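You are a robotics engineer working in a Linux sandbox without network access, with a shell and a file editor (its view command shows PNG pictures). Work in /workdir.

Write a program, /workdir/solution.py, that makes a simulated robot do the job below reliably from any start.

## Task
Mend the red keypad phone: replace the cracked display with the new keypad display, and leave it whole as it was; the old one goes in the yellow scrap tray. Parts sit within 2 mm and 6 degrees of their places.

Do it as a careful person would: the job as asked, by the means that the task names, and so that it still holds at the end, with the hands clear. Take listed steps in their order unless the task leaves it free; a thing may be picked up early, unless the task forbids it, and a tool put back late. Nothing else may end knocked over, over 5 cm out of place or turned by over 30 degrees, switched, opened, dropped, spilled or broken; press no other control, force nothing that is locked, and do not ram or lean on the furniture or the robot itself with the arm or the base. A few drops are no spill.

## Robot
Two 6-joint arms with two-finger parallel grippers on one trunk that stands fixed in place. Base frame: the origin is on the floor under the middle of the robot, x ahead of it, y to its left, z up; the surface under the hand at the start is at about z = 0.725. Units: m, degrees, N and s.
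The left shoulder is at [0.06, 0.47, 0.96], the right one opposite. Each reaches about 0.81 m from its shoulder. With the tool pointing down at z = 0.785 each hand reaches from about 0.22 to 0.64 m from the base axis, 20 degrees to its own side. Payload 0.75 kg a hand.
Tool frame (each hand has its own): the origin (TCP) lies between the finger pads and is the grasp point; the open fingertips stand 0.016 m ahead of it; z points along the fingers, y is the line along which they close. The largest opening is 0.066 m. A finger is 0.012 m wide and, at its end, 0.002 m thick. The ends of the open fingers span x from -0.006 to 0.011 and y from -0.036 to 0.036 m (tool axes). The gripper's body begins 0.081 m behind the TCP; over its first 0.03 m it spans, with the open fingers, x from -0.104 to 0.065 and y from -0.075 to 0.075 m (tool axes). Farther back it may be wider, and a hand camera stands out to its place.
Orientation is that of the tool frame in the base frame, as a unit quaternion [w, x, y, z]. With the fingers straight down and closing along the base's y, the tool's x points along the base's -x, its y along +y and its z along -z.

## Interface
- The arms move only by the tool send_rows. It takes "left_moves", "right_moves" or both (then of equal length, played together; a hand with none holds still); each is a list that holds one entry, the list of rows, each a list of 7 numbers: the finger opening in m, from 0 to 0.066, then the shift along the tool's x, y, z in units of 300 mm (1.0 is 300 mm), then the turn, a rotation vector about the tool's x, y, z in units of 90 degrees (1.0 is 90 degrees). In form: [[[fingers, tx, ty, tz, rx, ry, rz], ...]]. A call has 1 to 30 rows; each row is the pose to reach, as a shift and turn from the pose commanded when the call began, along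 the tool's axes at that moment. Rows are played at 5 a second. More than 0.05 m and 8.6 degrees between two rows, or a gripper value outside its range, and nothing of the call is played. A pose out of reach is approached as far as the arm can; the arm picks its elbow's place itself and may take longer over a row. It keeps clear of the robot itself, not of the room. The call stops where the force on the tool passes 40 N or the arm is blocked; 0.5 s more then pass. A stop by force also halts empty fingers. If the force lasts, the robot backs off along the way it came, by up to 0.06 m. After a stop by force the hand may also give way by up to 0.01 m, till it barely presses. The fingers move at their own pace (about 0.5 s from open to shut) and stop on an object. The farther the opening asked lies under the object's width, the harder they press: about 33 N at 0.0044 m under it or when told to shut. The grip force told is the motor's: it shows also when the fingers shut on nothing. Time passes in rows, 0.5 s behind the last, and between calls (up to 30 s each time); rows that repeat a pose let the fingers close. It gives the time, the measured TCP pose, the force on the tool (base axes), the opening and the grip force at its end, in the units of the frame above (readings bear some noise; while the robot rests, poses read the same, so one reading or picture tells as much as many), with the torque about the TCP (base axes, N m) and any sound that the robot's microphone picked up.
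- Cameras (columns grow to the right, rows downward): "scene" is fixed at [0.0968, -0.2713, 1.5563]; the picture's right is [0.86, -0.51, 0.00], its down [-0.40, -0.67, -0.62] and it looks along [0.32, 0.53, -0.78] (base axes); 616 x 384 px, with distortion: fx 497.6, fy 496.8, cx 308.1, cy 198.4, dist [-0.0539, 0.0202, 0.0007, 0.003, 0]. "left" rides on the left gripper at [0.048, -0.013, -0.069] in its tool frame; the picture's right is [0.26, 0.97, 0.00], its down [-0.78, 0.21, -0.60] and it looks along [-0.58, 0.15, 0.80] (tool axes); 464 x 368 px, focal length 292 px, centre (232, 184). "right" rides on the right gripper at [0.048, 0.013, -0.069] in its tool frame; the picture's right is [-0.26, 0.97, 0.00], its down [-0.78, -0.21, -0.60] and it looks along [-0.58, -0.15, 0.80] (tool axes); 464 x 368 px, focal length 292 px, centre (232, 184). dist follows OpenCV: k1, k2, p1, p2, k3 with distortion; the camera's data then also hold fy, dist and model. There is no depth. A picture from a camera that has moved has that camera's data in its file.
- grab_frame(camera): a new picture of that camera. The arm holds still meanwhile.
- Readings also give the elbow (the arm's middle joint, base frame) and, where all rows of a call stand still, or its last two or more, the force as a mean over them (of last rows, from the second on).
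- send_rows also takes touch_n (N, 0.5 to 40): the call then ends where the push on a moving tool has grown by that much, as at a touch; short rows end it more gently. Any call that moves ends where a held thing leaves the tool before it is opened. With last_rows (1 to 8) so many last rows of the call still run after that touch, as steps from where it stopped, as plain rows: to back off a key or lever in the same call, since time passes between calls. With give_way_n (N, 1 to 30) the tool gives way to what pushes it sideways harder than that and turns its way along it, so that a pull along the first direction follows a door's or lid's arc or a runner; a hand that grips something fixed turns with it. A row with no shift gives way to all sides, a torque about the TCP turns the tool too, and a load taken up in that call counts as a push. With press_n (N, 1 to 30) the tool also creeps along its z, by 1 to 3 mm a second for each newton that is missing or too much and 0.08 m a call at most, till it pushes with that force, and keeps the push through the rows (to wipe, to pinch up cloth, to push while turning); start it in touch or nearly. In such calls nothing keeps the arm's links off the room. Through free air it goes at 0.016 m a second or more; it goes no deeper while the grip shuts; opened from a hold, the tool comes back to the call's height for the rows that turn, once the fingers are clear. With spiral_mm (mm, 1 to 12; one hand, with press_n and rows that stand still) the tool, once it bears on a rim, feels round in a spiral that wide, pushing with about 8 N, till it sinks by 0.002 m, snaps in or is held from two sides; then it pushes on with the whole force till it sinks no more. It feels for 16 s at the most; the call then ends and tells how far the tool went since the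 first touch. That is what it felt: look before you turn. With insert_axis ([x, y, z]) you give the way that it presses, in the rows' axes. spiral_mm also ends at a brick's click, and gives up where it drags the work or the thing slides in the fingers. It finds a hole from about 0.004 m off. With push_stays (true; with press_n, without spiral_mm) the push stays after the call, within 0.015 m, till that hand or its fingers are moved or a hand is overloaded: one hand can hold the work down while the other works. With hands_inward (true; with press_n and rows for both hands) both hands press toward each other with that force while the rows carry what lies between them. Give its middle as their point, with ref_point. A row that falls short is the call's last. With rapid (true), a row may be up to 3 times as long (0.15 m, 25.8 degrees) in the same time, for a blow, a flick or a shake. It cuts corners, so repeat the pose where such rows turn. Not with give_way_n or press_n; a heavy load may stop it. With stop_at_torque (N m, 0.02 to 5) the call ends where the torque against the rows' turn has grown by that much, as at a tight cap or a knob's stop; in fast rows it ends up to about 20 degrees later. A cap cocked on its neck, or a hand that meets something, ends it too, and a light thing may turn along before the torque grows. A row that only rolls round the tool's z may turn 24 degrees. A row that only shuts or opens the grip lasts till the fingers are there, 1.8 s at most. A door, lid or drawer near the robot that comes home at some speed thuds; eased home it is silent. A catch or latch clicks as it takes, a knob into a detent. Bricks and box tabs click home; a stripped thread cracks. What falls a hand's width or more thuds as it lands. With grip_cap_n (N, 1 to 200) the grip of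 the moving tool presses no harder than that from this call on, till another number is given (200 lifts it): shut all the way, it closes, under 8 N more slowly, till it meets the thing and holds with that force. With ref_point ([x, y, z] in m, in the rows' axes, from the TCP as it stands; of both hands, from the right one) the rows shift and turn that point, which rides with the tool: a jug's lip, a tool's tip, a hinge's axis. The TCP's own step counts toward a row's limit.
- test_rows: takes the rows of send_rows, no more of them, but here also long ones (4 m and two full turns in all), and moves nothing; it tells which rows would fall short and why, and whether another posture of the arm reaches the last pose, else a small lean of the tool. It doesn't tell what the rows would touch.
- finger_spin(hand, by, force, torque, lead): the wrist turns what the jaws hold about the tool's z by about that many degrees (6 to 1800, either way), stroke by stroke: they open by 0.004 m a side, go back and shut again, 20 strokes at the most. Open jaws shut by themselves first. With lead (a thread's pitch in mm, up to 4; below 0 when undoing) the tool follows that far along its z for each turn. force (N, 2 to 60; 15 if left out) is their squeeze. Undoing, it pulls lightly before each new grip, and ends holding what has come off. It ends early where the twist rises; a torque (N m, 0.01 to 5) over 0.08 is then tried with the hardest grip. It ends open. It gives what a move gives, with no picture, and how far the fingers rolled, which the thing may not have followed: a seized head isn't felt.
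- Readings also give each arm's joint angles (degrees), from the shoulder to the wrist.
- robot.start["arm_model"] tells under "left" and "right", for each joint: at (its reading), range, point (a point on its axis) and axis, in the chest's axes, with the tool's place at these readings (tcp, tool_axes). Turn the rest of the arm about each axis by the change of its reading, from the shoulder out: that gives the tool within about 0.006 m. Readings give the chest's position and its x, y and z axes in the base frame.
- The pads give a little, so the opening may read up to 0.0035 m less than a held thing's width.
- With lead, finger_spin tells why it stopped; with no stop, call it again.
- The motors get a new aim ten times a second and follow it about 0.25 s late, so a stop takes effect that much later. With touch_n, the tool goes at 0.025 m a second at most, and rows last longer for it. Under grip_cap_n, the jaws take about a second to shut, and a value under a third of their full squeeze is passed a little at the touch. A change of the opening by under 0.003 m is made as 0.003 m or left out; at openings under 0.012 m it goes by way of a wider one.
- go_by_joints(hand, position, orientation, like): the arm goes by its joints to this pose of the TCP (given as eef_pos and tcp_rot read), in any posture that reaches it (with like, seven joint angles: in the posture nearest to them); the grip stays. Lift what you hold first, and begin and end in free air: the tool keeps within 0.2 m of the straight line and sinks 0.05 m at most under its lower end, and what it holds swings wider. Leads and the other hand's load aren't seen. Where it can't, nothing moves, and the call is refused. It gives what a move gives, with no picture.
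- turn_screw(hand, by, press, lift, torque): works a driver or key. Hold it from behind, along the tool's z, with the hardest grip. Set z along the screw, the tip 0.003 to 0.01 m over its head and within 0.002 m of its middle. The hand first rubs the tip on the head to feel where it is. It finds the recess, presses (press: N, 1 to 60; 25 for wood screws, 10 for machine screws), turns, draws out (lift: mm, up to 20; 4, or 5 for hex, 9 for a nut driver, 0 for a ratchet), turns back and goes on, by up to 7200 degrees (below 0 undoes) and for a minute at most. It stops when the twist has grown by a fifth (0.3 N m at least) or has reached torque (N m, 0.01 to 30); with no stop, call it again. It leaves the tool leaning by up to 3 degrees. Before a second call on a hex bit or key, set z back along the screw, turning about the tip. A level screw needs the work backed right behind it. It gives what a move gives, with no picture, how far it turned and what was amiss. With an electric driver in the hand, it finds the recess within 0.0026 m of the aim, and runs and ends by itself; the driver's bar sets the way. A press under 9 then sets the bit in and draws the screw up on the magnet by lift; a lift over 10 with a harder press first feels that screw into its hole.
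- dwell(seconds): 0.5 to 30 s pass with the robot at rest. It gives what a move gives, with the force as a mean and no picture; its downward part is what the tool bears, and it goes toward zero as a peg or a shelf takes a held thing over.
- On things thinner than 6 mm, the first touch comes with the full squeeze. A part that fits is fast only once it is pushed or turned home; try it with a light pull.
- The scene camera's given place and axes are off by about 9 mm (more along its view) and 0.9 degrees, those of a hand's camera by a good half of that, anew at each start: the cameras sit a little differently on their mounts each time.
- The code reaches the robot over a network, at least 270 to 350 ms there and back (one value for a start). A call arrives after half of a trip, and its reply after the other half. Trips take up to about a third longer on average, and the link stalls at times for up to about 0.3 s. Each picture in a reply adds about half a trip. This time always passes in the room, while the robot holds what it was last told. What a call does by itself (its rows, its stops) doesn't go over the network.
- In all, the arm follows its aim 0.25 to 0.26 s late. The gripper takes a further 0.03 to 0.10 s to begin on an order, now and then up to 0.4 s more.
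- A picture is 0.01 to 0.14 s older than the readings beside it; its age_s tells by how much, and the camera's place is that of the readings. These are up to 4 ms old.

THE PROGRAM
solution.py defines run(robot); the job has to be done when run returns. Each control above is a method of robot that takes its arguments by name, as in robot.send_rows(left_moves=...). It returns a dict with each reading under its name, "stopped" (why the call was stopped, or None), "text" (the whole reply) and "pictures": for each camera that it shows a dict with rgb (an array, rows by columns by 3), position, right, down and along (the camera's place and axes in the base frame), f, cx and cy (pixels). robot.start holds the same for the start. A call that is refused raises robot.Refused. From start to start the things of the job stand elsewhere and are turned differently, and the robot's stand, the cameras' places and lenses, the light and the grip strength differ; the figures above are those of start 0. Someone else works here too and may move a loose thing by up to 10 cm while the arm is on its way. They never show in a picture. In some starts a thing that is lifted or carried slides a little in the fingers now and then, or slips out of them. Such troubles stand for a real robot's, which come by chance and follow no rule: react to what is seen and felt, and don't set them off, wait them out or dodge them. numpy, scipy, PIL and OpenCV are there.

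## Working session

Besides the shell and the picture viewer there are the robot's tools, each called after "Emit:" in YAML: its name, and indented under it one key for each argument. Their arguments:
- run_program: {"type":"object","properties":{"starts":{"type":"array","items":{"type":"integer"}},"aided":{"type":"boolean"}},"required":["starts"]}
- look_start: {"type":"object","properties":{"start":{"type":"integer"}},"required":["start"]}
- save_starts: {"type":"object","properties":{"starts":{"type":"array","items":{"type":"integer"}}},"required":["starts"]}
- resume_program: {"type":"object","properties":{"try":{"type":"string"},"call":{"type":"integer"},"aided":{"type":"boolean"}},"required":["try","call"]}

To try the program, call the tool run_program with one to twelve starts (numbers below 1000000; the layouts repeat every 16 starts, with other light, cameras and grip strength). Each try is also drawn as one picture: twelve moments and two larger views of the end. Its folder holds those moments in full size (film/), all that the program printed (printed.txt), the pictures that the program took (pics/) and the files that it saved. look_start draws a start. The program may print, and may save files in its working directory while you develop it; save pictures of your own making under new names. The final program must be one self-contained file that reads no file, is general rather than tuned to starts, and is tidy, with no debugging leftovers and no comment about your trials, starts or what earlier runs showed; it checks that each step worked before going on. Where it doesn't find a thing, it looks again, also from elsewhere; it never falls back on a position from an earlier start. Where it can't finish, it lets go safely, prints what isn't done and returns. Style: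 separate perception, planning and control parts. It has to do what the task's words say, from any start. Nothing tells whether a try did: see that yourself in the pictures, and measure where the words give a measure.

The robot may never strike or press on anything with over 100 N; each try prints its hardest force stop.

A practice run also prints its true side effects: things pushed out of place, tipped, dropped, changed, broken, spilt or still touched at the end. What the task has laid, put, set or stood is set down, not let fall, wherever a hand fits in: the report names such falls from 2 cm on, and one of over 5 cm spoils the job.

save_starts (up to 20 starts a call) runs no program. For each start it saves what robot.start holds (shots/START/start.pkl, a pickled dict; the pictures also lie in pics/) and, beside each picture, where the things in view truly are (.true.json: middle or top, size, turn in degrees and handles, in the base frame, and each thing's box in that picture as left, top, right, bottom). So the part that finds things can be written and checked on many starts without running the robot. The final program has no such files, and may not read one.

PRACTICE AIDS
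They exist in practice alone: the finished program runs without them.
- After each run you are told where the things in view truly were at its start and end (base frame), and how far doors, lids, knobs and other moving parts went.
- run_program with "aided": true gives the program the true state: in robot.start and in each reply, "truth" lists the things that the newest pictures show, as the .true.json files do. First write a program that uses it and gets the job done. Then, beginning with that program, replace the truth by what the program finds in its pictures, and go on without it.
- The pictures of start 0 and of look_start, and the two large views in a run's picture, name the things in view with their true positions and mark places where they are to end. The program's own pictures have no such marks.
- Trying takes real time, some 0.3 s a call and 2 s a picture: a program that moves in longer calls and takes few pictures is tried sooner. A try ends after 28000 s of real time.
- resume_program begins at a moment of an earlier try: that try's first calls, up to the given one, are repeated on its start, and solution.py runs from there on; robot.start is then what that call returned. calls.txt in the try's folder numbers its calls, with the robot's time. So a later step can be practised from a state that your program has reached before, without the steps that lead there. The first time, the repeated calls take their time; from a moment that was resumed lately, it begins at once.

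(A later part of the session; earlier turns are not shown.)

```bash
cd /workdir && cat src/c_hand.py src/c_arm.py
```

```text
TABLE_HEIGHT = 727.0
TRAVEL_HEIGHT = 45.0
HOVER = 16.0
GRIP_TOLERANCE = np.array([1.5, 1.2, 0.4, 0.6, 1.0, 0.7])
RETIRED_POSTURE = np.array([20.0, 0.0, 100.0, 0.0, 80.0, 20.0])
FIRST_TOUCH, SQUEEZE = 5.0, 25.0
RESTING = (4, 4, 3, 1.5, 1.5, 4)
IN_FINGERS = np.array([3, 1.5, 3, 3, 6, 1.5])


class Hand:
    """An arm with its camera: looks at things and handles them, in the bench's frame."""

    def __init__(self, robot, name):
        self.robot, self.name = robot, name
        self.arm = Arm(robot, name)
        self.mount = inverse(View(robot.start["pictures"][name]).camera) @ self.arm.tip
        self.bearings = None
        self.at_work = self.calibrated = False
        self.held = self.pinch = self.grasp = None
        self.trim = 0.0  # how much higher to grip in the phone, as failed grips have shown

    # Looking

    def tip(self):
        return self.bearings.tip(self.arm.joints)

    def camera(self):
        return self.tip() @ inverse(self.mount)

    def snapshot(self):
        return dev_picture(self)  #DEV
        return View(self.robot.grab_frame(camera=self.name)["pictures"][self.name])

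    def picture(self, of=None):
        """A view in which the fingers, and whatever else they hold than the thing looked for, are marked as in the way."""
        view = self.snapshot()
        view.hide_fingers(self.mount, self.arm.opening)
        if self.held and self.held is not of:
            view.hidden |= view.shadow_of(apply(self.mount @ self.grasp, self.held.corners * (1.2, 1, 1)))
        return view

    def calibrate(self):
        """Finds, once, how the camera sits on the hand. Tells whether that is known."""
        if not self.calibrated:
            view = self.snapshot()
            match = find_mount(view, self.mount, self.arm.opening)
            log('   mount', to_six(inverse(self.mount) @ match.pose), '%.2f %d' % (match.share, match.seen), view.spread); dev_save(view)  #DEV
            if match.share > 0.7:
                self.mount, self.calibrated = match.pose, True
        return self.calibrated

    def find_bench(self, first):
        """The pose of the vice, which may be some centimetres from where the bearings put it, or None.

        The `first` time, the closed phone tells which way round it stands.
        """
        view, model = self.picture(), phone_edges if first else vice_edges
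        expected = inverse(self.camera())
        starts = [expected] + [m for m, _ in view.sweep(model, expected, 110, 2.0)]
        starts = [m @ turn(z=yaw) for m in starts for yaw in (0, 180)
                  if first or (inverse(expected) @ m @ turn(z=yaw))[0, 0] > 0]
        matches = [view.fit(model, m, (20, 20, 20, 5, 5, 5), (16, 10, 6, 4, 3, 3)) for m in starts]
        match = max(matches, key=lambda m: m.seen * m.share)
        log('   bench', to_six(inverse(expected) @ match.pose), '%.2f %d' % (match.share, match.seen), sorted(int(m.seen * m.share) for m in matches)); view.fit(model, match.pose, (1,) * 6, (3,)); view.fits = view.fits[-1:]; dev_save(view)  #DEV
        return self.camera() @ match.pose if match.good(0.7 if first else 0.6) and match.seen > 120 else None

    def take_bearings(self, tip):
        """Notes that the fingertips are seen to be at `tip`."""
        if not self.bearings.sightings:
            bench = level(self.arm.tip @ inverse(tip))
            self.bearings = Bearings(self.arm.kin, shift(z=TABLE_HEIGHT - bench[2, 3]) @ bench)
        self.bearings.add(self.arm.joints, tip)

    def measure(self, thing, guess, sigma, spans):
        """The pose of a thing near `guess`, or None. Over the phone the same picture corrects the bearings."""
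        view = self.picture(thing)
        bench = inverse(self.camera())
        match = find_near(view, thing, bench @ guess, sigma, spans)
        if match is None: dev_save(view); log('   ', view.name, thing.name[:7], 'NOT SEEN')  #DEV
        if match is None:
            return None
        note = '%.2f %d' % (match.share, match.seen)  #DEV
        if (np.abs(self.tip()[:2, 3]) < (70, 40)).all():
            view.hidden |= view.shadow_of(apply(match.pose, thing.corners * (1.1, 1, 1)))
            vice = view.fit(bench_edges, bench, (2, 2, 2, 0.5, 0.5, 0.5))
            if vice.share < 0.8:
                vice = view.fit(bench_edges, bench, (4, 4, 3, 1, 1, 1), start=view.scan(bench_edges, bench, (9, 9, 0), 1.0))
            note += ' / %.2f %d dpred %s' % (vice.share, vice.seen, (inverse(vice.pose) @ self.mount)[:3, 3] - self.tip()[:3, 3])  #DEV
            if vice.share < 0.6 and vice.in_sight > 90:
                dev_save(view); log('    vice', note)  #DEV
                raise Trouble("the vice is not where it was")
            if vice.good():
                self.take_bearings(inverse(vice.pose) @ self.mount)
        dev_save(view); found = self.camera() @ match.pose  #DEV
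        log('   ', view.name, thing.name[:7], 'off' if in_phone(found) else 'at', to_six(inverse(thing.seat) @ found if in_phone(found) else found), note)  #DEV
        return self.camera() @ match.pose

    def see(self, thing, guess, span=5):
        where = self.measure(thing, guess, RESTING, (span, span, 0))
        if where is None:
            raise Trouble(f"the {thing.name} is not where it was expected")
        return where

    def see_held(self):
        """Measures anew how the held part sits in the fingers, and returns its pose."""
        self.check_hold()
        axes = np.abs(self.pinch.frame[:3, :3])
        sigma = np.r_[axes @ IN_FINGERS[:3], axes @ IN_FINGERS[3:]]
        where = self.measure(self.held, self.tip() @ self.grasp, sigma, axes @ (7.1, 2.1, 4.1))
        if where is None:
            raise Trouble(f"the {self.held.name} is not seen in the fingers")
        self.grasp = inverse(self.tip()) @ where
        log('        grasp', to_six(inverse(self.grasp) @ turn(x=180)), 'op %.1f' % self.arm.opening, 'F', self.arm.force)  #DEV
        return where

    def holds(self):
        return self.held is not None and -4.5 - self.pinch.tab < self.arm.opening - self.pinch.width < 1.5

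    def check_hold(self):
        if not self.holds():
            raise Trouble(f"the fingers do not hold the {self.held.name}")

    # Moving

    def move(self, *tips, pace=20.0, free=True):
        self.arm.move([self.bearings.joints_for(tip, self.arm.joints) for tip in tips], pace, free)

    def trace(self, steps):
        """Goes through steps of a fingertip pose and a force to push with."""
        path = [self.bearings.joints_for(tip, self.arm.joints) for tip, _ in steps]
        self.arm.trace(path, [self.bearings.bench[:3, :3] @ force for _, force in steps])

    def lowest(self, tip):
        """The height of the lowest point of the fingers and of what they hold, with the fingertips at `tip`."""
        points = block(-FINGER_HALF, FINGER_HALF, self.arm.opening / 2, 0.0, 0.0)
        if self.held:
            points = np.vstack([points, apply(self.grasp, self.held.corners)])
        return apply(tip, points)[:, 2].min()

    def rise(self, height=TRAVEL_HEIGHT, pace=8.0):
        """Goes straight up till the fingers and what they hold are at a height."""
        goal = shift(z=height - self.lowest(self.tip())) @ self.tip()
        for _ in range(5):
            if self.lowest(self.tip()) > height - 3:
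                return
            self.move(goal, pace=pace)
            log('        rise', gap(self.tip(), goal))  #DEV
        raise Trouble(f"the {self.name} hand does not come up")

    def jump_over(self, tip):
        joints = self.bearings.posture_for(shift(z=40) @ tip)
        log('        JUMP', joints)  #DEV
        self.arm.jump(self.arm.kin.forward(joints), joints)

    def travel(self, tip):
        """Goes, clear of all on the mat, to a pose or to over it."""
        goal = shift(z=max(0.0, TRAVEL_HEIGHT - self.lowest(tip))) @ tip
        if abs(self.bearings.posture_for(goal)[5] - self.arm.joints[5]) > 120:
            self.rise(TRAVEL_HEIGHT + 40)
            self.jump_over(goal)
        self.rise()
        self.move(goal)
        log('        travel', gap(self.tip(), goal))  #DEV

    def settle(self, tip, tolerance, tries=6):
        """Moves till the fingertips are within `tolerance` (mm and degrees, bench axes) of a pose, or held up."""
        aim, held_up = tip, 0
        for count in range(tries):
            self.arm.approach(self.bearings.joints_for(aim, self.arm.joints))
            miss = gap(self.tip(), tip)
            log('        settle', count, miss)  #DEV
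            held_up = held_up + 1 if miss[2] > 2.5 else 0
            if (np.abs(miss) < tolerance).all() or held_up == 2:
                break
            aim = offset(aim, -np.clip(miss, -1.5, 1.5) / (count + 2))

    def go_and_look(self, tip):
        """Goes to a viewpoint, with the fingers wide open."""
        if not self.at_work:
            self.jump_over(tip)
            self.at_work = True
        self.rise()
        self.arm.fingers = WIDE_OPEN
        self.travel(tip)

    def retire(self, ahead=340.0, aside=0.8):
        """Goes up and aside, out of the other arm's way."""
        kin = self.arm.kin
        if self.at_work:
            self.rise(110.0, pace=20.0)
        tip = shift(ahead, aside * kin.shoulder[1], kin.shoulder[2] + 20) @ turn(y=180)
        self.arm.jump(tip, kin.joints_for(tip, RETIRED_POSTURE))
        self.at_work = False

    # Handling

    def hover(self, part, where, grip):
        """Brings the open fingers over a part that lies near `where`; returns its pose, at once if it lies much otherwise."""
        self.rise()
        self.arm.fingers = grip.opening
        self.travel(grip.on(where, HOVER))
        expected, where = where, self.see(part, where, 20)
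        off = np.abs(gap(self.tip(), grip.on(where, HOVER)))
        if (off[:3].max() > 6 or off[3:].max() > 4) and alike(where, expected):
            self.move(grip.on(where, HOVER), pace=10.0)
            where = self.see(part, where, 20)
        return where

    def close_in(self, part, where, grip):
        """Brings the open fingers down round a part; returns its pose."""
        self.settle(grip.on(where, part.size[2] + 2), (2, 1.8, 2, 1, 1, 1))
        where = self.see(part, where)
        trim, limits, tolerance = self.trim, (6, 3, 3, 3), GRIP_TOLERANCE.copy()
        if not near_seat(part, where):
            trim, limits, tolerance[2] = 0.0, (6, 3), max(tolerance[2], (part.flank - grip.foot - LEAST_BITE) / 3)
        for hopeless in limits:
            self.settle(grip.on(where, trim), GRIP_TOLERANCE, tries=8)
            where = self.see(part, where)
            off = (np.abs(gap(self.tip(), grip.on(where, trim))) / tolerance).max()
            if off < 1.3 or off > hopeless:
                break
        if off > 3:
            raise Snag(f"the fingers do not get round the {part.name}")
        return where

    def take(self, part, where, grip):
        """Grips the part over which the hand hovers, and lifts it."""
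        where = self.close_in(part, where, grip)
        self.held, self.pinch, self.grasp = part, grip.pinch, inverse(self.tip()) @ where
        log('        before', to_six(inverse(self.grasp) @ turn(x=180)))  #DEV
        self.squeeze()
        if not self.holds():
            if near_seat(part, where):
                self.trim = np.clip(self.trim + 0.4 * np.sign(self.arm.opening - grip.pinch.width), -0.8, 1.2)
            raise Snag(f"the fingers shut beside the {part.name}")
        gripped = self.tip()
        self.move(shift(z=13) @ gripped, pace=3.0, free=False)
        log('        lift', gap(self.tip(), gripped), self.arm.force)  #DEV
        if gap(self.tip(), gripped)[2] < 3:
            self.let_go()
            if part.rails and near_seat(part, where) and grip.pinch is part.pinches[0]:
                self.pry(part, where, grip)
            raise Snag(f"the {part.name} does not come off")
        self.rise(self.lowest(gripped) + 13, pace=3.0)
        self.see_held()

    def squeeze(self):
        for force in (FIRST_TOUCH, SQUEEZE):
            self.arm.set_fingers(0, grip_cap_n=force)

    def pry(self, part, where, grip):
        """Loosens a wedged part: pinches one side of it against the far side of the phone's body and rolls that side up."""
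        def at(side, roll):
            return (shift(part.seat[0, 3], -side * BODY_HALF, BODY_FLANK - part.foot) @ turn(x=side * roll)
                    @ shift(y=side * (BODY_HALF + part.size[1] / 2) / 2) @ grip.tip)

        side = max((-1, 1), key=lambda side: self.arm.kin.spare_reach(self.bearings.bench @ at(side, 12)))
        self.arm.fingers = WIDE_OPEN
        for height, tolerance in ((12, 2.0), (0, (1.8, 0.8, 0.5, 1, 1, 1))):
            self.see(part, where, 10)
            self.settle(shift(z=height) @ at(side, 6), tolerance)
        self.squeeze()
        try:
            self.move(at(side, 12), pace=1.5, free=False)
        finally:
            self.arm.set_fingers(WIDE_OPEN)

    def let_go(self):
        """Opens the fingers and lifts them off the part; returns where it should lie."""
        where = self.tip() @ self.grasp
        if self.holds():
            self.arm.relax()
        self.held = None
        self.arm.set_fingers(self.pinch.width + RELEASE)
        self.rise(self.lowest(self.tip()) + HOVER, pace=5.0)
        return where

    def carry(self, place):
        """Brings the held part over a place."""
        self.travel(place @ inverse(self.grasp))
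        self.see_held()

    def set_down(self, place):
        """Lowers the held part from over `place` till it rests there, and lets go."""
        tip = place @ inverse(self.grasp)
        self.settle(shift(z=10) @ tip, (2, 1.5, 2, 1, 1, 1), tries=2)
        self.move(shift(z=3) @ tip, pace=4.0, free=False)
        for depth in (1, 3, 5, 7):
            self.move(shift(z=-depth) @ tip, pace=2.0, free=False)
            log('        down', gap(self.tip(), tip), self.arm.force)  #DEV
            if gap(self.tip(), tip)[2] > 1.5 - depth:
                break
        part, where = self.held, self.let_go()
        return shift(z=apply(where, part.corners)[:, 2].min() - where[2, 3]) @ level(where)

    def insert(self, flush):
        """Works the held part into its place in the phone, far end first, and lets go.

        It is set down tilted and short of its place, swept from side to side till that end
        drops between the walls, slid home and laid flat.
        """
        part = self.held
        short, home = -1.6 * part.slide, 0.4 * part.slide
        down, along = np.array([0.0, 0.0, -1.0]), np.array([part.slide, 0.0, 0.0])

        def at(x, y=0.0, z=0.0, pitch=part.tilt, yaw=0.0):
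            rise = part.size[0] / 2 * np.sin(np.radians(pitch))
            return part.seat @ shift(x, y, z + rise) @ turn(y=pitch, z=yaw) @ inverse(self.grasp)

        self.travel(at(short, z=part.depth + 8))
        self.see_held()
        for _ in range(4):
            self.move(at(short, z=part.depth + 8), pace=8.0)
            self.see_held()
            self.settle(at(short, z=part.depth + 3), (1.0, 1.0, 1.2, 0.5, 0.7, 0.35))
            self.see_held()
            self.trace([(at(short, z=z), down * 2 * (z < 0.1)) for z in np.linspace(part.depth + 2, 0, 6)]
                       + [(at(short, y), down * 2.5) for y in 1.8 * np.sin(np.arange(1, 13) * np.pi / 6)]
                       + [(at(x), down * 2.5 + along) for x in (short / 2, 0, home, home)])
            heights = corner_heights(part, self.see_held()) - flush
            log('      tilted', heights)  #DEV
            if heights[2:].max() < 0.6 * part.depth:
                break
        pitches = np.r_[np.linspace(part.tilt, 0, 13)[1:], np.zeros(5)]
        self.trace([(at(home, 0.5 * np.sin(i * np.pi / 2), 0.0, pitch, 0.4 * np.sin(i * np.pi / 3)), down * 4 + along)
                    for i, pitch in enumerate(pitches)])
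        log('      flat', corner_heights(part, self.see_held()) - flush)  #DEV
        return self.let_go()

    def press(self, part, where, grip):
        """Pushes a part home with a fingertip on each of its sides. Tells whether it snapped."""
        corner = np.clip(grip.lean / 4, -1, 1) * FINGER_HALF * grip.tip[0, 0]
        touch = level(where) @ shift(corner, 0, part.size[2] - part.foot) @ grip.tip
        self.arm.fingers = 2 * part.rails - FINGER_THICK
        self.move(shift(z=10) @ touch)
        self.settle(shift(z=3.5) @ touch, (1.5, 0.8, 1.5, 0.7, 1.5, 1.5))
        snaps = self.arm.snaps
        self.trace([(shift(z=z) @ touch, np.zeros(3)) for z in (2, 1, 0)])
        for force in (8, 14, 19, 24, 28):
            self.trace([(shift(z=-0.6) @ touch, np.array([0, 0, -force * share])) for share in (0.8, 1, 1)])
            log('      press', force, self.arm.force, gap(self.tip(), touch))  #DEV
            if self.arm.snaps > snaps:
                break
        self.rise(self.lowest(touch) + HOVER, pace=5.0)
        return self.arm.snaps > snaps


# ----------------------------------------------------------------- control

class Arm:
    """Moves one arm in the frame of its own readings, making up for its soft joints.

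    A joint hangs off its command by as much as its load makes it sag, and its friction
    lets it follow only once the command is a further way (the slack) beyond that.
    """

    SAG = np.array([0.0, 1.15, 1.1, 4.0, 1.2, 0.0])  # degrees for each kg m
    SLACK = np.array([0.3, 0.19, 0.44, 0.17, 0.14, 0.31])  # degrees
    LOADED_SLACK = np.array([0.0, 0.56, 0.0, 0.0, 0.0, 0.0])  # degrees for each kg m
    STIFFNESS = np.array([1.0, 4.1, 3.0, 0.6, 1.6, 0.5])  # N m for each degree

    def __init__(self, robot, name):
        self.robot, self.name = robot, name
        self.kin = Kinematics(robot.start, name)
        self.fingers = WIDE_OPEN
        self.snaps = 0
        self.take_reading(robot.start)
        self.command, self.doubt = self.tip, 10.0
        self.rest()

    def rest(self):
        self.aim, self.sense = self.joints, np.zeros(6)

    def take_reading(self, reply):
        w, x, y, z = reply[self.name + "_tcp_rot"]
        tool = pose(Rotation.from_quat([x, y, z, w]).as_matrix(), np.array(reply[self.name + "_eef_pos"]) * 1000)
        self.tip = tool @ TIP
        self.joints = self.kin.joints_for(self.tip, np.array(reply[self.name + "_joint angles"])[self.kin.moving])
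        self.opening = reply[self.name + "_opening"] * 1000
        self.snaps += any(line.startswith("heard") and "snap" in line for line in reply["text"].splitlines())
        self.force = np.array(reply[self.name + "_ft_force"]); self.reply = reply  #DEV
        if extra(reply) and reply["time_s"] > 0: log('      TEXT', extra(reply))  #DEV

    def call(self, control, **arguments):
        try:
            reply = control(**arguments)
        except self.robot.Refused as refusal:
            raise Trouble(f"a move was refused ({refusal})") from refusal
        self.take_reading(reply)
        return reply

    def command_for(self, joints, sense=0.0, force=(0.0, 0.0, 0.0)):
        """The pose to command for the joints to reach these angles, each moving the way that `sense` tells."""
        loads = self.kin.loads(joints)
        slack = self.SLACK + self.LOADED_SLACK * np.abs(loads)
        push = self.kin.torques(joints, force) / self.STIFFNESS
        return self.kin.forward(joints - self.SAG * loads + sense * slack + push)

    def play(self, tips, **options):
        """Commands these poses of the fingertips, one to a row; a step too long for a row is split."""
        steps = []
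        for last, tip in zip([self.command] + tips, tips):
            steps += between(last, tip, 40.0, 7.0)
        while steps:
            back = TIP @ inverse(self.command)
            sixes = [to_six(back @ tip @ inverse(TIP)) for tip in steps[:30]]
            rows = [[self.fingers / 1000, *(six[:3] / 300).tolist(), *(six[3:] / 90).tolist()] for six in sixes]
            reply = self.call(self.robot.send_rows, **{self.name + "_moves": [rows]}, **options)
            self.command, steps = steps[len(rows) - 1], steps[len(rows):]
            if not self.check(reply):
                return False
        return True

    def check(self, reply):
        """Whether a move went its whole way. Only a thing that is let go of may end it early."""
        if not reply["stopped"] and "out of reach" not in reply["text"]:
            return True
        self.command, self.doubt = self.command_for(self.joints), 10.0
        self.rest()
        if self.fingers > 0 and "left the tool" in reply["text"]:
            return False
        raise Trouble(f"a move ended early ({reply['stopped'] or 'out of reach'})")

    def set_fingers(self, opening, **options):
        self.fingers = min(float(opening), WIDE_OPEN)
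        self.play([self.command] * 3, **options)

    def relax(self):
        """Takes off whatever the arm pushes with."""
        self.play([self.command_for(self.joints)] * 2)
        self.rest()

    def jump(self, tip, like):
        """Goes through free air by the joints, into the posture nearest to `like`."""
        tool = tip @ inverse(TIP)
        x, y, z, w = Rotation.from_matrix(tool[:3, :3]).as_quat().tolist()
        reply = self.call(self.robot.go_by_joints, hand=self.name, position=(tool[:3, 3] / 1000).tolist(),
                          orientation=[w, x, y, z], like=np.insert(like, 2, 0.0).tolist())
        self.command, self.doubt = tip, 0.1
        self.rest()
        self.check(reply)

    def move(self, goals, pace, free):
        """Goes in straight lines through sets of joint angles and ends with every joint in the middle of its slack.

        What a move that ends in free air misses by tells how far the commanded pose is mistaken.
        """
        last, tips = self.joints, []
        for goal in goals:
            for step in between(self.kin.forward(last), self.kin.forward(goal), pace, 4.5):
                joints = self.kin.joints_for(step, last)
                tips.append(self.command_for(joints, np.clip((joints - last) / 0.04, -1, 1)))
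                last = joints
            tips.append(tips[-1])
        whole = self.play(tips + [self.command_for(last)])
        self.rest()
        if free and whole:
            miss = to_six(inverse(self.kin.forward(last)) @ self.tip)
            gain, most = self.doubt / (1 + self.doubt), 2 * (1 + self.doubt)
            self.command = self.command @ to_pose(gain * np.clip(miss, -most, most))
            self.doubt = gain + 0.02

    def approach(self, joints):
        """Comes to joint angles anew from behind and above, since a joint that hardly moves ends anywhere in its slack.

        The way back in is gone by the joints, which is more exact than rows are.
        """
        tip = self.kin.forward(joints)
        outward = unit(apply(tip, self.kin.wrist) - self.kin.shoulder)
        self.move([self.kin.joints_for(shift(*((0, 0, 3) - 2.5 * outward)) @ tip, joints)], 8.0, True)
        for sense in (np.clip((joints - self.joints) / 0.04, -1, 1), 0.0):
            self.jump(self.command_for(joints, sense), joints)

    def trace(self, path, forces):
        """Goes through a path of joint angles while it pushes with the given forces (N, base axes)."""
        tips = []
        for joints, force in zip(path, forces):
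            self.sense = np.clip(self.sense + (joints - self.aim) / 0.04, -1, 1)
            self.aim = joints
            tips.append(self.command_for(joints, self.sense, force))
        self.play(tips)
```

```bash
cd /workdir && cat src/a_geom.py src/b_see.py; cat dev/dbg.py dev/dbg2.py dev/m0.py dev/m_drop.py
```

```text
import functools
import itertools

import cv2
import numpy as np
from scipy.spatial.transform import Rotation


# ---------------------------------------------------------------- geometry

def pose(rotation=None, position=(0.0, 0.0, 0.0)):
    m = np.eye(4)
    if rotation is not None:
        m[:3, :3] = rotation
    m[:3, 3] = position
    return m


def shift(x=0.0, y=0.0, z=0.0):
    return pose(None, (x, y, z))


def rotation_of(vector):
    return cv2.Rodrigues(np.array(vector, float))[0]


def vector_of(rotation):
    return Rotation.from_matrix(rotation).as_rotvec()


def turn(x=0.0, y=0.0, z=0.0):
    """A pure turn, given as a rotation vector in degrees."""
    return pose(rotation_of(np.radians([x, y, z])))


def inverse(m):
    return pose(m[:3, :3].T, -m[:3, :3].T @ m[:3, 3])


def to_pose(six):
    """Shift (mm) and rotation vector (degrees) as a pose."""
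    return pose(rotation_of(np.radians(six[3:])), six[:3])


def to_six(m):
    return np.r_[m[:3, 3], np.degrees(vector_of(m[:3, :3]))]


def gap(a, b):
    """How far pose `a` is shifted (mm) and turned (degrees) from `b`, along the axes in which both are given."""
    return np.r_[a[:3, 3] - b[:3, 3], np.degrees(vector_of(a[:3, :3] @ b[:3, :3].T))]


def offset(m, six):
    """The pose whose gap from `m` is `six`."""
    return pose(rotation_of(np.radians(six[3:])) @ m[:3, :3], m[:3, 3] + six[:3])


def between(a, b, most_shift, most_turn):
    """Poses in even steps from after `a` up to `b`."""
    way = to_six(inverse(a) @ b)
    count = int(max(np.linalg.norm(way[:3]) / most_shift, np.linalg.norm(way[3:]) / most_turn)) + 1
    return [a @ to_pose(way * (k + 1) / count) for k in range(count)]


def apply(m, points):
    return np.asarray(points, float) @ m[:3, :3].T + m[:3, 3]


def square_up(matrix):
    u, _, vt = np.linalg.svd(matrix)
    return u @ vt


def unit(v):
    return v / (np.linalg.norm(v, axis=-1, keepdims=True) + 1e-12)


def heading(m):
    return np.degrees(np.arctan2(m[1, 0], m[0, 0]))


def slant(m):
    return np.degrees(np.arccos(np.clip(m[2, 2], -1, 1)))


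def least_squares(residuals, x, rounds=6):
    x = np.array(x, float)
    for _ in range(rounds):
        r = residuals(x)
        jac = np.array([(residuals(x + 1e-4 * e) - r) / 1e-4 for e in np.eye(len(x))]).T
        step = np.linalg.lstsq(jac, -r, rcond=None)[0]
        x += step
        if np.abs(step).max() < 1e-3:
            break
    return x


TIP = shift(3.4, 0.0, 16.0)
FINGER_HALF, FINGER_THICK, WIDE_OPEN = 4.86, 2.25, 66.0


class Kinematics:
    """Pose of the point between the fingertips for six joint angles (degrees), and back."""

    def __init__(self, start, hand):
        model = start["arm_model"][hand]
        self.moving = [i for i, axis in enumerate(model["axis"]) if np.linalg.norm(axis) > 0.5]
        chest = np.array(start["chest position"])
        self.rest = np.array(model["at"])[self.moving]
        self.range = np.array(model["range"])[self.moving]
        self.points = (np.array(model["point"])[self.moving] + chest) * 1000
        self.axes = unit(np.array(model["axis"])[self.moving])
        self.tip = pose(square_up(np.array(model["tool_axes"]).T), (model["tcp"] + chest) * 1000) @ TIP
        self.shoulder = self.points[1]
        self.wrist = apply(inverse(self.tip), self.points[4])
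        self.span = np.linalg.norm(self.points[2] - self.shoulder) + np.linalg.norm(self.points[4] - self.points[2])

    def chain(self, joints):
        """The fingertips' pose, and each joint's axis and a point on it."""
        m, axes, points = np.eye(4), [], []
        for axis, point, angle in zip(self.axes, self.points, np.radians(joints - self.rest)):
            axes.append(m[:3, :3] @ axis)
            points.append(apply(m, point))
            r = rotation_of(axis * angle)
            m = m @ pose(r, point - r @ point)
        return m @ self.tip, np.array(axes), np.array(points)

    def forward(self, joints):
        return self.chain(joints)[0]

    def joints_for(self, target, near):
        joints = np.array(near, float)
        for _ in range(60):
            m, axes, points = self.chain(joints)
            miss = gap(target, m)
            if np.abs(miss).max() < 1e-4:
                break
            jac = np.vstack([np.radians(np.cross(axes, m[:3, 3] - points)).T, axes.T])
            step = np.linalg.solve(jac.T @ jac + 1e-4 * np.eye(6), jac.T @ miss)
            joints += step * min(1.0, 12.0 / np.abs(step).max())
        return joints

    def torques(self, joints, force):
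        """The joints' torques (N m) for a force (N) at the fingertips."""
        tip, axes, points = self.chain(joints)
        return (axes * np.cross(tip[:3, 3] - points, force)).sum(1) / 1000

    def loads(self, joints):
        """How much of the arm's own weight (kg m) each joint bears."""
        tip, axes, points = self.chain(joints)
        masses = ((0.7, points[2], 2), (0.8, points[4], 4), (1.0, apply(tip, (0, 0, -130)), 6))
        return sum((np.arange(6) < borne_by) * (axes * np.cross(place - points, (0, 0, -mass))).sum(1)
                   for mass, place, borne_by in masses) / 1000

    def spare_reach(self, target):
        return self.span - np.linalg.norm(apply(target, self.wrist) - self.shoulder)

    def swing(self, target):
        """How far (degrees) the camera's side of the hand is turned outward from pointing away from the shoulder."""
        away = target[:2, 3] - self.shoulder[:2]
        outward = np.sign(self.shoulder[1]) * (away[0] * target[1, 0] - away[1] * target[0, 0])
        return np.degrees(np.arctan2(outward, away @ target[:2, 0]))


# -------------------------------------------------------------- perception

BRIGHT = np.array([1.0, 1.0, 1.0]) / 3
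RED = np.array([1.0, -0.5, -0.5])
GREEN = np.array([-0.5, 1.0, -0.5])
YELLOW = np.array([0.6, 0.2, -0.8])
BLUE_ON_GREEN = np.array([0.0, -1.0, 1.0])
STEEL = np.array([1.1, -0.425, -0.425])
STEEL_ON_BLUE = np.array([1.0, 0.0, -1.0])
ANY = np.zeros(3)


def contrast(step, tint):
    """How much a step in colour rises along `tint`; for the tint ANY, its size."""
    return np.where(tint.any(-1), (step * tint).sum(-1), 0.5 * np.linalg.norm(step, axis=-1))


class Edges:
    """Sample points of a thing's edges. Across each, toward the inside, the colour rises along `tint`."""

    def __init__(self, points, along, outward, tint):
        self.points = np.array(points, float)
        self.along, self.outward, self.tint = (
            np.array(np.broadcast_to(a, self.points.shape), float) for a in (along, outward, tint))

    def __add__(self, other):
        return Edges(*(np.vstack([a, b]) for a, b in zip(self.fields(), other.fields())))

    def fields(self):
        return self.points, self.along, self.outward, self.tint

    def where(self, keep):
        return Edges(*(a[keep] for a in self.fields()))

    def untinted(self):
        return Edges(self.points, self.along, self.outward, ANY)

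    def moved(self, m):
        r = m[:3, :3].T
        return Edges(apply(m, self.points), self.along @ r, self.outward @ r, self.tint)

    def faces(self, eye):
        return ((eye - self.points) * self.outward).sum(1) > 0

    def silhouette(self, eye, bottom):
        """The outline of an upright prism with this top: walls that face the eye show their foot."""
        points = self.points.copy()
        points[self.faces(eye), 2] = bottom
        return Edges(points, self.along, self.outward, self.tint)

    def not_behind(self, eye, low, high):
        """The edges that a box from `low` to `high` leaves in sight."""
        a, b = ((np.array(corner) - self.points) / (eye - self.points + 1e-9) for corner in (low, high))
        return self.where(np.maximum(np.minimum(a, b).max(1), 0) > np.maximum(a, b).min(1))


def rectangle(x0, x1, half_width, z, tint, y=0.0, radius=1.5, spacing=1.3, sides=(0, 1, 2, 3)):
    """Edges of a level rectangle with round corners; its sides are numbered left, near, right, far."""
    corners = np.array([(x1 - radius, half_width - radius), (x0 + radius, half_width - radius),
                        (x0 + radius, radius - half_width), (x1 - radius, radius - half_width)]) + (0, y)
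    points, angles = [], []
    for k in sides:
        side = corners[(k + 1) % 4] - corners[k]
        arc = int(radius * np.pi / 2 / spacing) if radius > 2 else 0
        count = max(2, int(np.linalg.norm(side) / spacing))
        points += [corners[k]] * arc + [corners[k] + side * (i + 0.5) / count for i in range(count)]
        angles += [k + (i + 0.5) / arc for i in range(arc)] + [k + 1] * count
    angles = np.array(angles) * np.pi / 2
    outward = np.c_[np.cos(angles), np.sin(angles), np.zeros(len(angles))]
    return Edges(np.c_[points, np.full(len(points), z)] + radius * outward, np.cross((0, 0, 1), outward), outward, tint)


def block(x0, x1, half_width, z0, z1):
    return np.array([(x, y, z) for z in (z0, z1) for x in (x0, x1) for y in (-half_width, half_width)], float)


def finger_edges(opening):
    edges = None
    back = np.linspace(2, 34, 24)[:, None]
    for side in (-1, 1):
        y = side * (opening / 2 - 0.1)
        far, near = np.array([-0.357, side * 0.1, -1]), np.array([0.207, side * 0.427, -1])
        end = np.linspace(-3.4, 3.4, 10)[:, None] * (1, 0, 0) + (0, y, 0)
        finger = (Edges(end, (1, 0, 0), (0, 0, 1), -BRIGHT)
                  + Edges((-FINGER_HALF, y, 0) + back * far, far, (-1, 0, 0), -BRIGHT)
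                  + Edges((FINGER_HALF, y + side * FINGER_THICK, 0) + back * near, near, (1, 0, 0), -BRIGHT))
        edges = finger if edges is None else edges + finger
    return edges


def finger_points(opening, lengths, sides=(-1, 1)):
    """Points round the fingers, at these lengths behind their ends."""
    return np.array([(x + slope * t, side * (opening / 2 + depth + flare * t), -t)
                     for side in sides for t in lengths for x, slope in ((-FINGER_HALF, -0.36), (0, 0), (FINGER_HALF, 0.21))
                     for depth, flare in ((0, 0.1), (FINGER_THICK, 0.43))])


class Match:
    """A fitted pose (thing to camera), and how much of the thing's outline bears it out."""

    def __init__(self, found, seen, in_sight, points):
        self.pose, self.seen, self.in_sight = found, seen, in_sight
        self.share, self.whole = seen / max(in_sight, 1), seen / points

    def good(self, least=0.6):
        return self.seen >= 50 and self.share >= least


class View:
    """One picture."""

    def __init__(self, picture):
        self.image = cv2.GaussianBlur(picture["rgb"].astype(np.float32), (0, 0), 0.7)
        self.focal = picture["f"]
        self.centre = np.array([picture["cx"], picture["cy"]]) - 0.5
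        self.barrel = picture["dist"][0] if "dist" in picture else 0.0
        self.camera = pose(square_up(np.array([picture["right"], picture["down"], picture["along"]]).T),
                           np.array(picture["position"]) * 1000)
        self.hidden = np.ones(self.image.shape[:2], np.uint8)
        self.hidden[3:-3, 3:-3] = 0

    def project(self, points):
        flat = points[..., :2] / np.maximum(points[..., 2:], 1.0)
        return flat * (1 + self.barrel * np.minimum((flat ** 2).sum(-1, keepdims=True), 1)) * self.focal + self.centre

    @staticmethod
    def sample(image, pixels, kind=cv2.INTER_LINEAR):
        grid = np.clip(pixels.reshape(len(pixels), -1, 2), -9, 9999).astype(np.float32)
        values = cv2.remap(image, grid, None, kind, borderMode=cv2.BORDER_REPLICATE)
        return values.reshape(pixels.shape[:-1] + image.shape[2:])

    def shadow_of(self, points, margin=3):
        mask = np.zeros_like(self.hidden)
        hull = cv2.convexHull(np.clip(self.project(points), -4000, 4000).round().astype(np.int32))
        cv2.fillConvexPoly(mask, hull, 1)
        return cv2.dilate(mask, np.ones((2 * margin + 1, 2 * margin + 1)))

    def hide_fingers(self, mount, opening):
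        for side in (-1, 1):
            self.hidden |= self.shadow_of(apply(mount, finger_points(opening, (0, 55), [side])))

    def normals(self, edges):
        """Pixels of edges given in the camera's frame, and their outward normals in the picture."""
        pixels = self.project(edges.points)
        along = unit(self.project(edges.points + 0.1 * edges.along) - pixels)
        normals = along[:, ::-1] * (1, -1)
        outward = self.project(edges.points + 0.1 * edges.outward) - pixels
        return pixels, normals * np.where((normals * outward).sum(1) < 0, -1, 1)[:, None]

    def search(self, edges, reach, weakest=5.0):
        """For each edge point: where the picture's edge lies, if one is found within `reach` pixels."""
        pixels, normals = self.normals(edges)
        spots = np.arange(-reach - 1, reach + 1.01, 0.25)
        lines = pixels[:, None] + spots[:, None] * normals[:, None]
        profile = self.sample(self.image, lines)
        blocked = self.sample(self.hidden, lines[:, 4:-4], cv2.INTER_NEAREST) > 0
        spots, drop = spots[4:-4], np.where(blocked, 0, contrast(profile[:, :-8] - profile[:, 8:], edges.tint[:, None]))
        best = (drop * (1 - 0.4 * (spots / reach) ** 2)).argmax(1)
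        peak = drop[np.arange(len(drop)), best]
        weight = np.clip(drop - 0.7 * peak[:, None], 0, None) * (np.abs(spots - spots[best][:, None]) < 2)
        offset = (weight * spots).sum(1) / (weight.sum(1) + 1e-9)
        middle = len(spots) // 2
        seen = ~blocked[:, max(middle - 6, 0):middle + 7].any(1)
        found = seen & (peak > weakest) & (best > 0) & (best < len(spots) - 1)
        return pixels + offset[:, None] * normals, normals, seen, found

    def fit(self, model, guess, sigma, reaches=(8, 5, 3, 3), start=None):
        """Fits the edges model(eye). `sigma` tells how far (mm, degrees, in the thing's axes) `guess` may be off."""
        m = guess if start is None else start
        prior = np.diag(1 / np.array(sigma, float) ** 2)
        for reach in reaches:
            edges = model(inverse(m)[:3, 3])
            targets, normals, seen, found = self.search(edges.moved(m), reach)
            scale = max(0.45, reach / 6)
            for _ in range(5):
                points = apply(m, edges.points)
                miss = ((self.project(points) - targets) * normals).sum(1)
                depth = np.maximum(points[:, 2:], 1.0)
                slope = np.c_[normals, -(normals * points[:, :2] / depth).sum(1)] * self.focal / depth @ m[:3, :3]
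                jac = np.c_[slope, np.radians(np.cross(edges.points, slope))]
                weight = found / (1 + (miss / scale) ** 2) / (3 * scale) ** 2
                info = jac.T @ (jac * weight[:, None]) + prior
                m = m @ to_pose(-np.linalg.solve(info, jac.T @ (weight * miss) + prior @ to_six(inverse(guess) @ m)))
        good = ((found & (np.abs(miss) < 1.0)) * np.where(edges.tint.any(1), 1.0, 0.85)).sum()
        self.fits = getattr(self, "fits", []) + [(edges, m, seen, found, miss)]  #DEV
        self.spread = np.sqrt(np.diag(np.linalg.inv(info)))  #DEV
        return Match(m, good, seen.sum(), len(seen))

    def scan(self, model, guess, spans, spacing, width=2.0):
        """The shift of `guess` (along the thing's axes) at which its edges stand out best, to about `width` pixels."""
        axes = [np.arange(-int(s / spacing), int(s / spacing) + 1) * spacing for s in spans]
        shifts = np.stack(np.meshgrid(*axes, indexing="ij"), -1).reshape(-1, 3)
        edges = model(inverse(guess)[:3, 3]).moved(guess)
        image = cv2.GaussianBlur(self.image, (0, 0), width * 0.7)
        step = width * self.normals(edges)[1]
        pixels = self.project(edges.points + (shifts @ guess[:3, :3].T)[:, None])
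        drop = contrast(self.sample(image, pixels - step) - self.sample(image, pixels + step), edges.tint)
        scores = (np.tanh(drop / 25) * (self.sample(self.hidden, pixels, cv2.INTER_NEAREST) == 0)).mean(1)
        return guess @ shift(*shifts[scores.argmax()])

    def sweep(self, model, frame, span, cell, count=4):
        """Likely poses, with their scores, of a thing that lies turned any way within `span` of the origin of `frame`."""
        size, border = 2 * int(span / cell) + 1, int(100 / cell)
        axis = (np.arange(size + 2 * border) - size // 2 - border) * cell
        grid = np.stack(np.meshgrid(axis, axis, [0.0], indexing="ij"), -1)[:, :, 0]
        blurred = cv2.GaussianBlur(self.image, (0, 0), 0.5 * cell * self.focal / np.linalg.norm(frame[:3, 3]))
        blurred[self.hidden > 0] = np.nan

        @functools.lru_cache(None)
        def plan(z, tint):
            colours = self.sample(blurred, self.project(apply(frame, grid + (0, 0, z))))
            return colours @ np.float32(tint) / 20 if any(tint) else colours / 60

        def beside(point, tint):
            i, j = np.round(point[:2] / cell).astype(int) + border
            return plan(2 * round(point[2] / 2), tuple(tint))[i:i + size, j:j + size]

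        yaws = np.arange(0, 360, 6)
        scores = np.zeros((len(yaws), size, size), np.float32)
        for score, yaw in zip(scores, yaws):
            edges = model(inverse(frame @ turn(z=yaw))[:3, 3]).moved(turn(z=yaw))
            edges = edges.where(np.linspace(0, len(edges.points) - 1, 70).astype(int))
            for point, out, tint in zip(edges.points, 1.2 * cell * edges.outward, edges.tint):
                drop = beside(point - out, tint) - beside(point + out, tint)
                drop = drop if tint.any() else np.linalg.norm(drop, axis=2)
                score += np.where(np.isnan(drop), 0, np.clip(drop, -1, 1)) / 70
        likely = []
        for _ in range(count):
            k, i, j = np.unravel_index(scores.argmax(), scores.shape)
            likely.append((frame @ shift(axis[i + border], axis[j + border]) @ turn(z=yaws[k]), scores[k, i, j]))
            scores[np.arange(k - 5, k + 6) % len(yaws), max(i - 5, 0):i + 6, max(j - 5, 0):j + 6] = -1
        return likely


def find_mount(view, nominal, opening):
    """Pose of the fingertips in the camera's frame, from the fingers' own outline."""
    edges = finger_edges(opening)
    start = view.scan(lambda eye: edges, nominal, (14, 12, 16), 1.5, 3.0)
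    return view.fit(lambda eye: edges, nominal, (6, 6, 8, 0.4, 0.4, 0.4), (10, 6, 4, 3, 3), start=start)


class Bearings:
    """Where the fingertips truly are on the bench (origin: on the mat under the phone's middle).

    The joints read wrong by nearly constant angles. These and the bench's place are fitted
    to all sightings of the vice; what the last sighting leaves over is carried along.
    """

    def __init__(self, kin, bench):
        self.kin, self.first = kin, bench
        self.values = np.zeros(12)
        self.bench = bench
        self.sightings = []

    def add(self, joints, tip):
        self.sightings = [s for s in self.sightings if np.abs(s[0] - joints).max() > 3][-14:] + [(joints, tip)]
        loose = np.array([1.2, 1.0, 1.0, 1.0, 3.0, 3.0, 20, 20, 6, 0.4, 0.4, 4])

        def residuals(x):
            into = inverse(self.first @ to_pose(x[6:]))
            misses = [to_six(inverse(t) @ into @ self.kin.forward(q + x[:6])) / (0.8, 0.8, 0.8, 0.2, 0.2, 0.2)
                      for q, t in self.sightings]
            return np.r_[np.concatenate(misses), x / loose]

        self.values = least_squares(residuals, self.values, 3)
        self.bench = self.kin.forward(joints + self.values[:6]) @ inverse(tip)

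    def follow(self, moved):
        """Takes the bench's frame along with a vice that has moved."""
        self.first, self.bench = self.first @ to_pose(self.values[6:]) @ moved, self.bench @ moved
        self.values[6:] = 0
        self.sightings = [(joints, inverse(moved) @ tip) for joints, tip in self.sightings]

    def tip(self, joints):
        return inverse(self.bench) @ self.kin.forward(joints + self.values[:6])

    def joints_for(self, tip, near):
        return self.kin.joints_for(self.bench @ tip, near + self.values[:6]) - self.values[:6]

    def posture_for(self, tip):
        """The joint angles for a pose, with the elbow up and the wrist rolled whichever way its stops allow."""
        swing = self.kin.swing(self.bench @ tip)
        return self.joints_for(tip, np.array([45.0, 20.0, 80.0, 0.0, 50.0, swing - np.copysign(180, swing)]))

import pickle, time, os
np.set_printoptions(precision=2, suppress=True, linewidth=170)
_LOG = open('log.txt','a')
def log(*a):
    print(*a, file=_LOG, flush=True)
def truth(r, name):
    for t in r.get('truth',[]):
        if t['name']==name: return t
def extra(r):
    return [l for l in r['text'].split('\n') if not l.startswith(('stops so far','left_','right_','left joints','right joints','chest','time_s'))]
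def overlay(view, fits=None, s=2):
    im=cv2.resize(view.rgb[:,:,::-1],None,fx=s,fy=s,interpolation=cv2.INTER_CUBIC)
    for edges,m,seen,found,miss in fits or view.fits[-1:]:
        for p,a,b,c in zip(view.project(apply(m,edges.points)),seen,found,miss):
            col=(255,0,0) if not a else (0,0,255) if not b else (0,255,255) if abs(c)>.9 else (255,0,255)
            cv2.circle(im,tuple(np.round((p*s+(s-1)/2)*8).astype(int).tolist()),8,col,-1,shift=3)
    return im
import io, types
class _P(pickle.Pickler):
    def persistent_id(s,o):
        if type(o).__name__=='Robot': return 'ROBOT'
        for k in ('COVER','KEYS','BEZEL','OLD_DISPLAY','NEW_DISPLAY','TRAY'):
            if o is globals().get(k): return 'G:'+k
        if isinstance(o,(type,types.FunctionType)) and globals().get(o.__name__) is o and o.__module__ not in ('builtins',) and not o.__module__.startswith(('numpy','scipy')): return 'G:'+o.__name__
def freeze(o,path):
    with open(path,'wb') as f: _P(f).dump(o)
def thaw(path,robot=None):
    class U(pickle.Unpickler):
        def persistent_load(s,i): return robot if i=='ROBOT' else globals()[i[2:]]
    return U(open(path,'rb')).load()

DEV=True; _N=[0]
def dev_picture(hand):
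    r=hand.robot.grab_frame(camera=hand.name); _N[0]+=1; p=r['pictures'][hand.name]; v=View(p); v.name='v%03d'%_N[0]; v.rgb=p['rgb']; v.fits=[]
    v.d=dict(pictures={hand.name:p},truth=r.get('truth',[]),mount=hand.mount,opening=hand.arm.opening,tip=hand.tip(),grasp=hand.grasp,held=hand.held and hand.held.name,time=r.get('time_s'))
    v.hand=hand
    return v
def dev_save(v):
    v.d['tip']=v.hand.tip(); pickle.dump(v.d,open(v.name+'.pkl','wb')); cv2.imwrite(v.name+'.jpg',overlay(v,v.fits or None) if v.fits else v.rgb[:,:,::-1])
import threading
_BEAT=[time.time(),time.time()]
def _watch():
    while True:
        time.sleep(2)
        if time.time()-_BEAT[0]>150 or time.time()-_BEAT[1]>3300: log('WATCHDOG'); os._exit(3)
class Robot:
    """my own counting wrapper; leaves the real object untouched"""
    def __init__(s,real): s.real=real; s.calls=0; s.start=real.start; s.Refused=real.Refused; _BEAT[:]=[time.time()]*2; threading.Thread(target=_watch,daemon=True).start()
    def _do(s,f,k):
        s.calls+=1; r=f(**k); _BEAT[0]=time.time(); return r
    def send_rows(s,**k): return s._do(s.real.send_rows,k)
    def grab_frame(s,**k): return s._do(s.real.grab_frame,k)
    def go_by_joints(s,**k): return s._do(s.real.go_by_joints,k)
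_STEP=[0]; RESUME=None; STOP_AFTER=0
def dev_step(J):
    step,thing,_=J.to_do[0]; k=_STEP[0]; _STEP[0]+=1
    freeze((J,_N[0],k,J.robot.calls),'s%d.state'%k)
    log('STEP',k,step.__name__,thing.name,'call',J.robot.calls,'t',max(h.arm.reply['time_s'] for h in J.hands))
def dev_truth(J):
    h=J.worker()
    if h:
        for t in h.arm.reply.get('truth',[]):
            if any(w in t['name'] for w in ('display','cover','key','tray','vice')): log('      truth',t['name'],t['centre'],t['yaw'],t['tilt'])
def dev_resume(robot):
    if RESUME:
        J,_N[0],_STEP[0],robot.calls=thaw(RESUME,robot)
        J.plan.__dict__.setdefault('snags',[]); J.__dict__.setdefault('searches',0)
        for h in J.hands:
            if h.held and not getattr(h,'pinch',None): h.pinch=h.held.pinches[0]
        if STOP_AFTER: J.to_do=J.to_do[:STOP_AFTER]
        return J
_TN={'cover':('cover',),'keypad':('grey keypad','key board'),'bezel':('bezel',),'cracked':('cracked',),'new':('new keypad',),'scrap':('scrap tray',)}
def dev_true(view,thing):
    T=view.d['truth']; v=[t for t in T if t['name']=='green repair mat']
    for t in T:
        if v and any(w in t['name'] for w in _TN[thing.name.split()[0]]): log('   TRUE',t['name'],(np.array(t['centre'])-v[0]['centre'])*1000+(0,0,1),'yaw',t['yaw']+90,'tilt',t['tilt'])

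# stress test: lets the held part fall at a random place of a carry
import random
MOST_TROUBLES=22
_R=random.Random(os.getcwd()); _DROPS={}; _WANT=None
_travel=Hand.travel; _play=Arm.play
def travel(self,tip):
    if self.held and np.linalg.norm((tip-self.tip())[:2,3])>40:
        key=(self.held.name,np.linalg.norm(self.tip()[:2,3])<50)
        if _DROPS.get(key,0)<1 and sum(_DROPS.values())<MOST_DROPS and _R.random()<CHANCE.get(self.held.name.split()[0],0):
            _DROPS[key]=1; self.rise()
            goal=shift(z=max(0.0,TRAVEL_HEIGHT-self.lowest(tip)))@tip
            if abs(self.bearings.posture_for(goal)[5]-self.arm.joints[5])<=120:
                here=self.tip(); way=np.linalg.norm((goal-here)[:2,3])
                d=_R.uniform(0,way) if _R.random()<0.5 else _R.uniform(15,min(70,way))
                if not key[1]: d=way-d
                self.arm.drop=(d/way,self.pinch.width)
                log('DROP',self.held.name,'at',(here+(goal-here)*d/way)[:3,3])
                self.move(goal)
    _travel(self,tip)
def play(self,tips,**o):
    if getattr(self,'drop',None):
        (f,w),self.drop=self.drop,None
        tips=[self.command]+tips[:-2]; n=len(tips)-1; six=to_six(inverse(tips[0])@tips[-1])
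        at=lambda u: tips[0]@to_pose(six*np.clip(u/n,0,1))
        k=int(f*n); ph=f*n-k
        us=[ph+i for i in range(k+3)]
        back=TIP@inverse(self.command); rows=[]
        for i,u in enumerate(us):
            x=to_six(back@at(u)@inverse(TIP)); rows.append([(min(w+6,66) if i>k else 0)/1000,*(x[:3]/300).tolist(),*(x[3:]/90).tolist()])
        self.call(self.robot.send_rows,**{self.name+'_moves':[rows]}); self.command=at(us[-1]); self.set_fingers(0)
        self.command,self.doubt=self.command_for(self.joints),10.0; self.rest()
        raise Trouble('emulated drop')
    return _play(self,tips,**o)
Hand.travel=travel; Arm.play=play
MOST_DROPS=3
CHANCE=dict(cover=.4,keypad=.5,bezel=.5,cracked=.7,new=.6)
```

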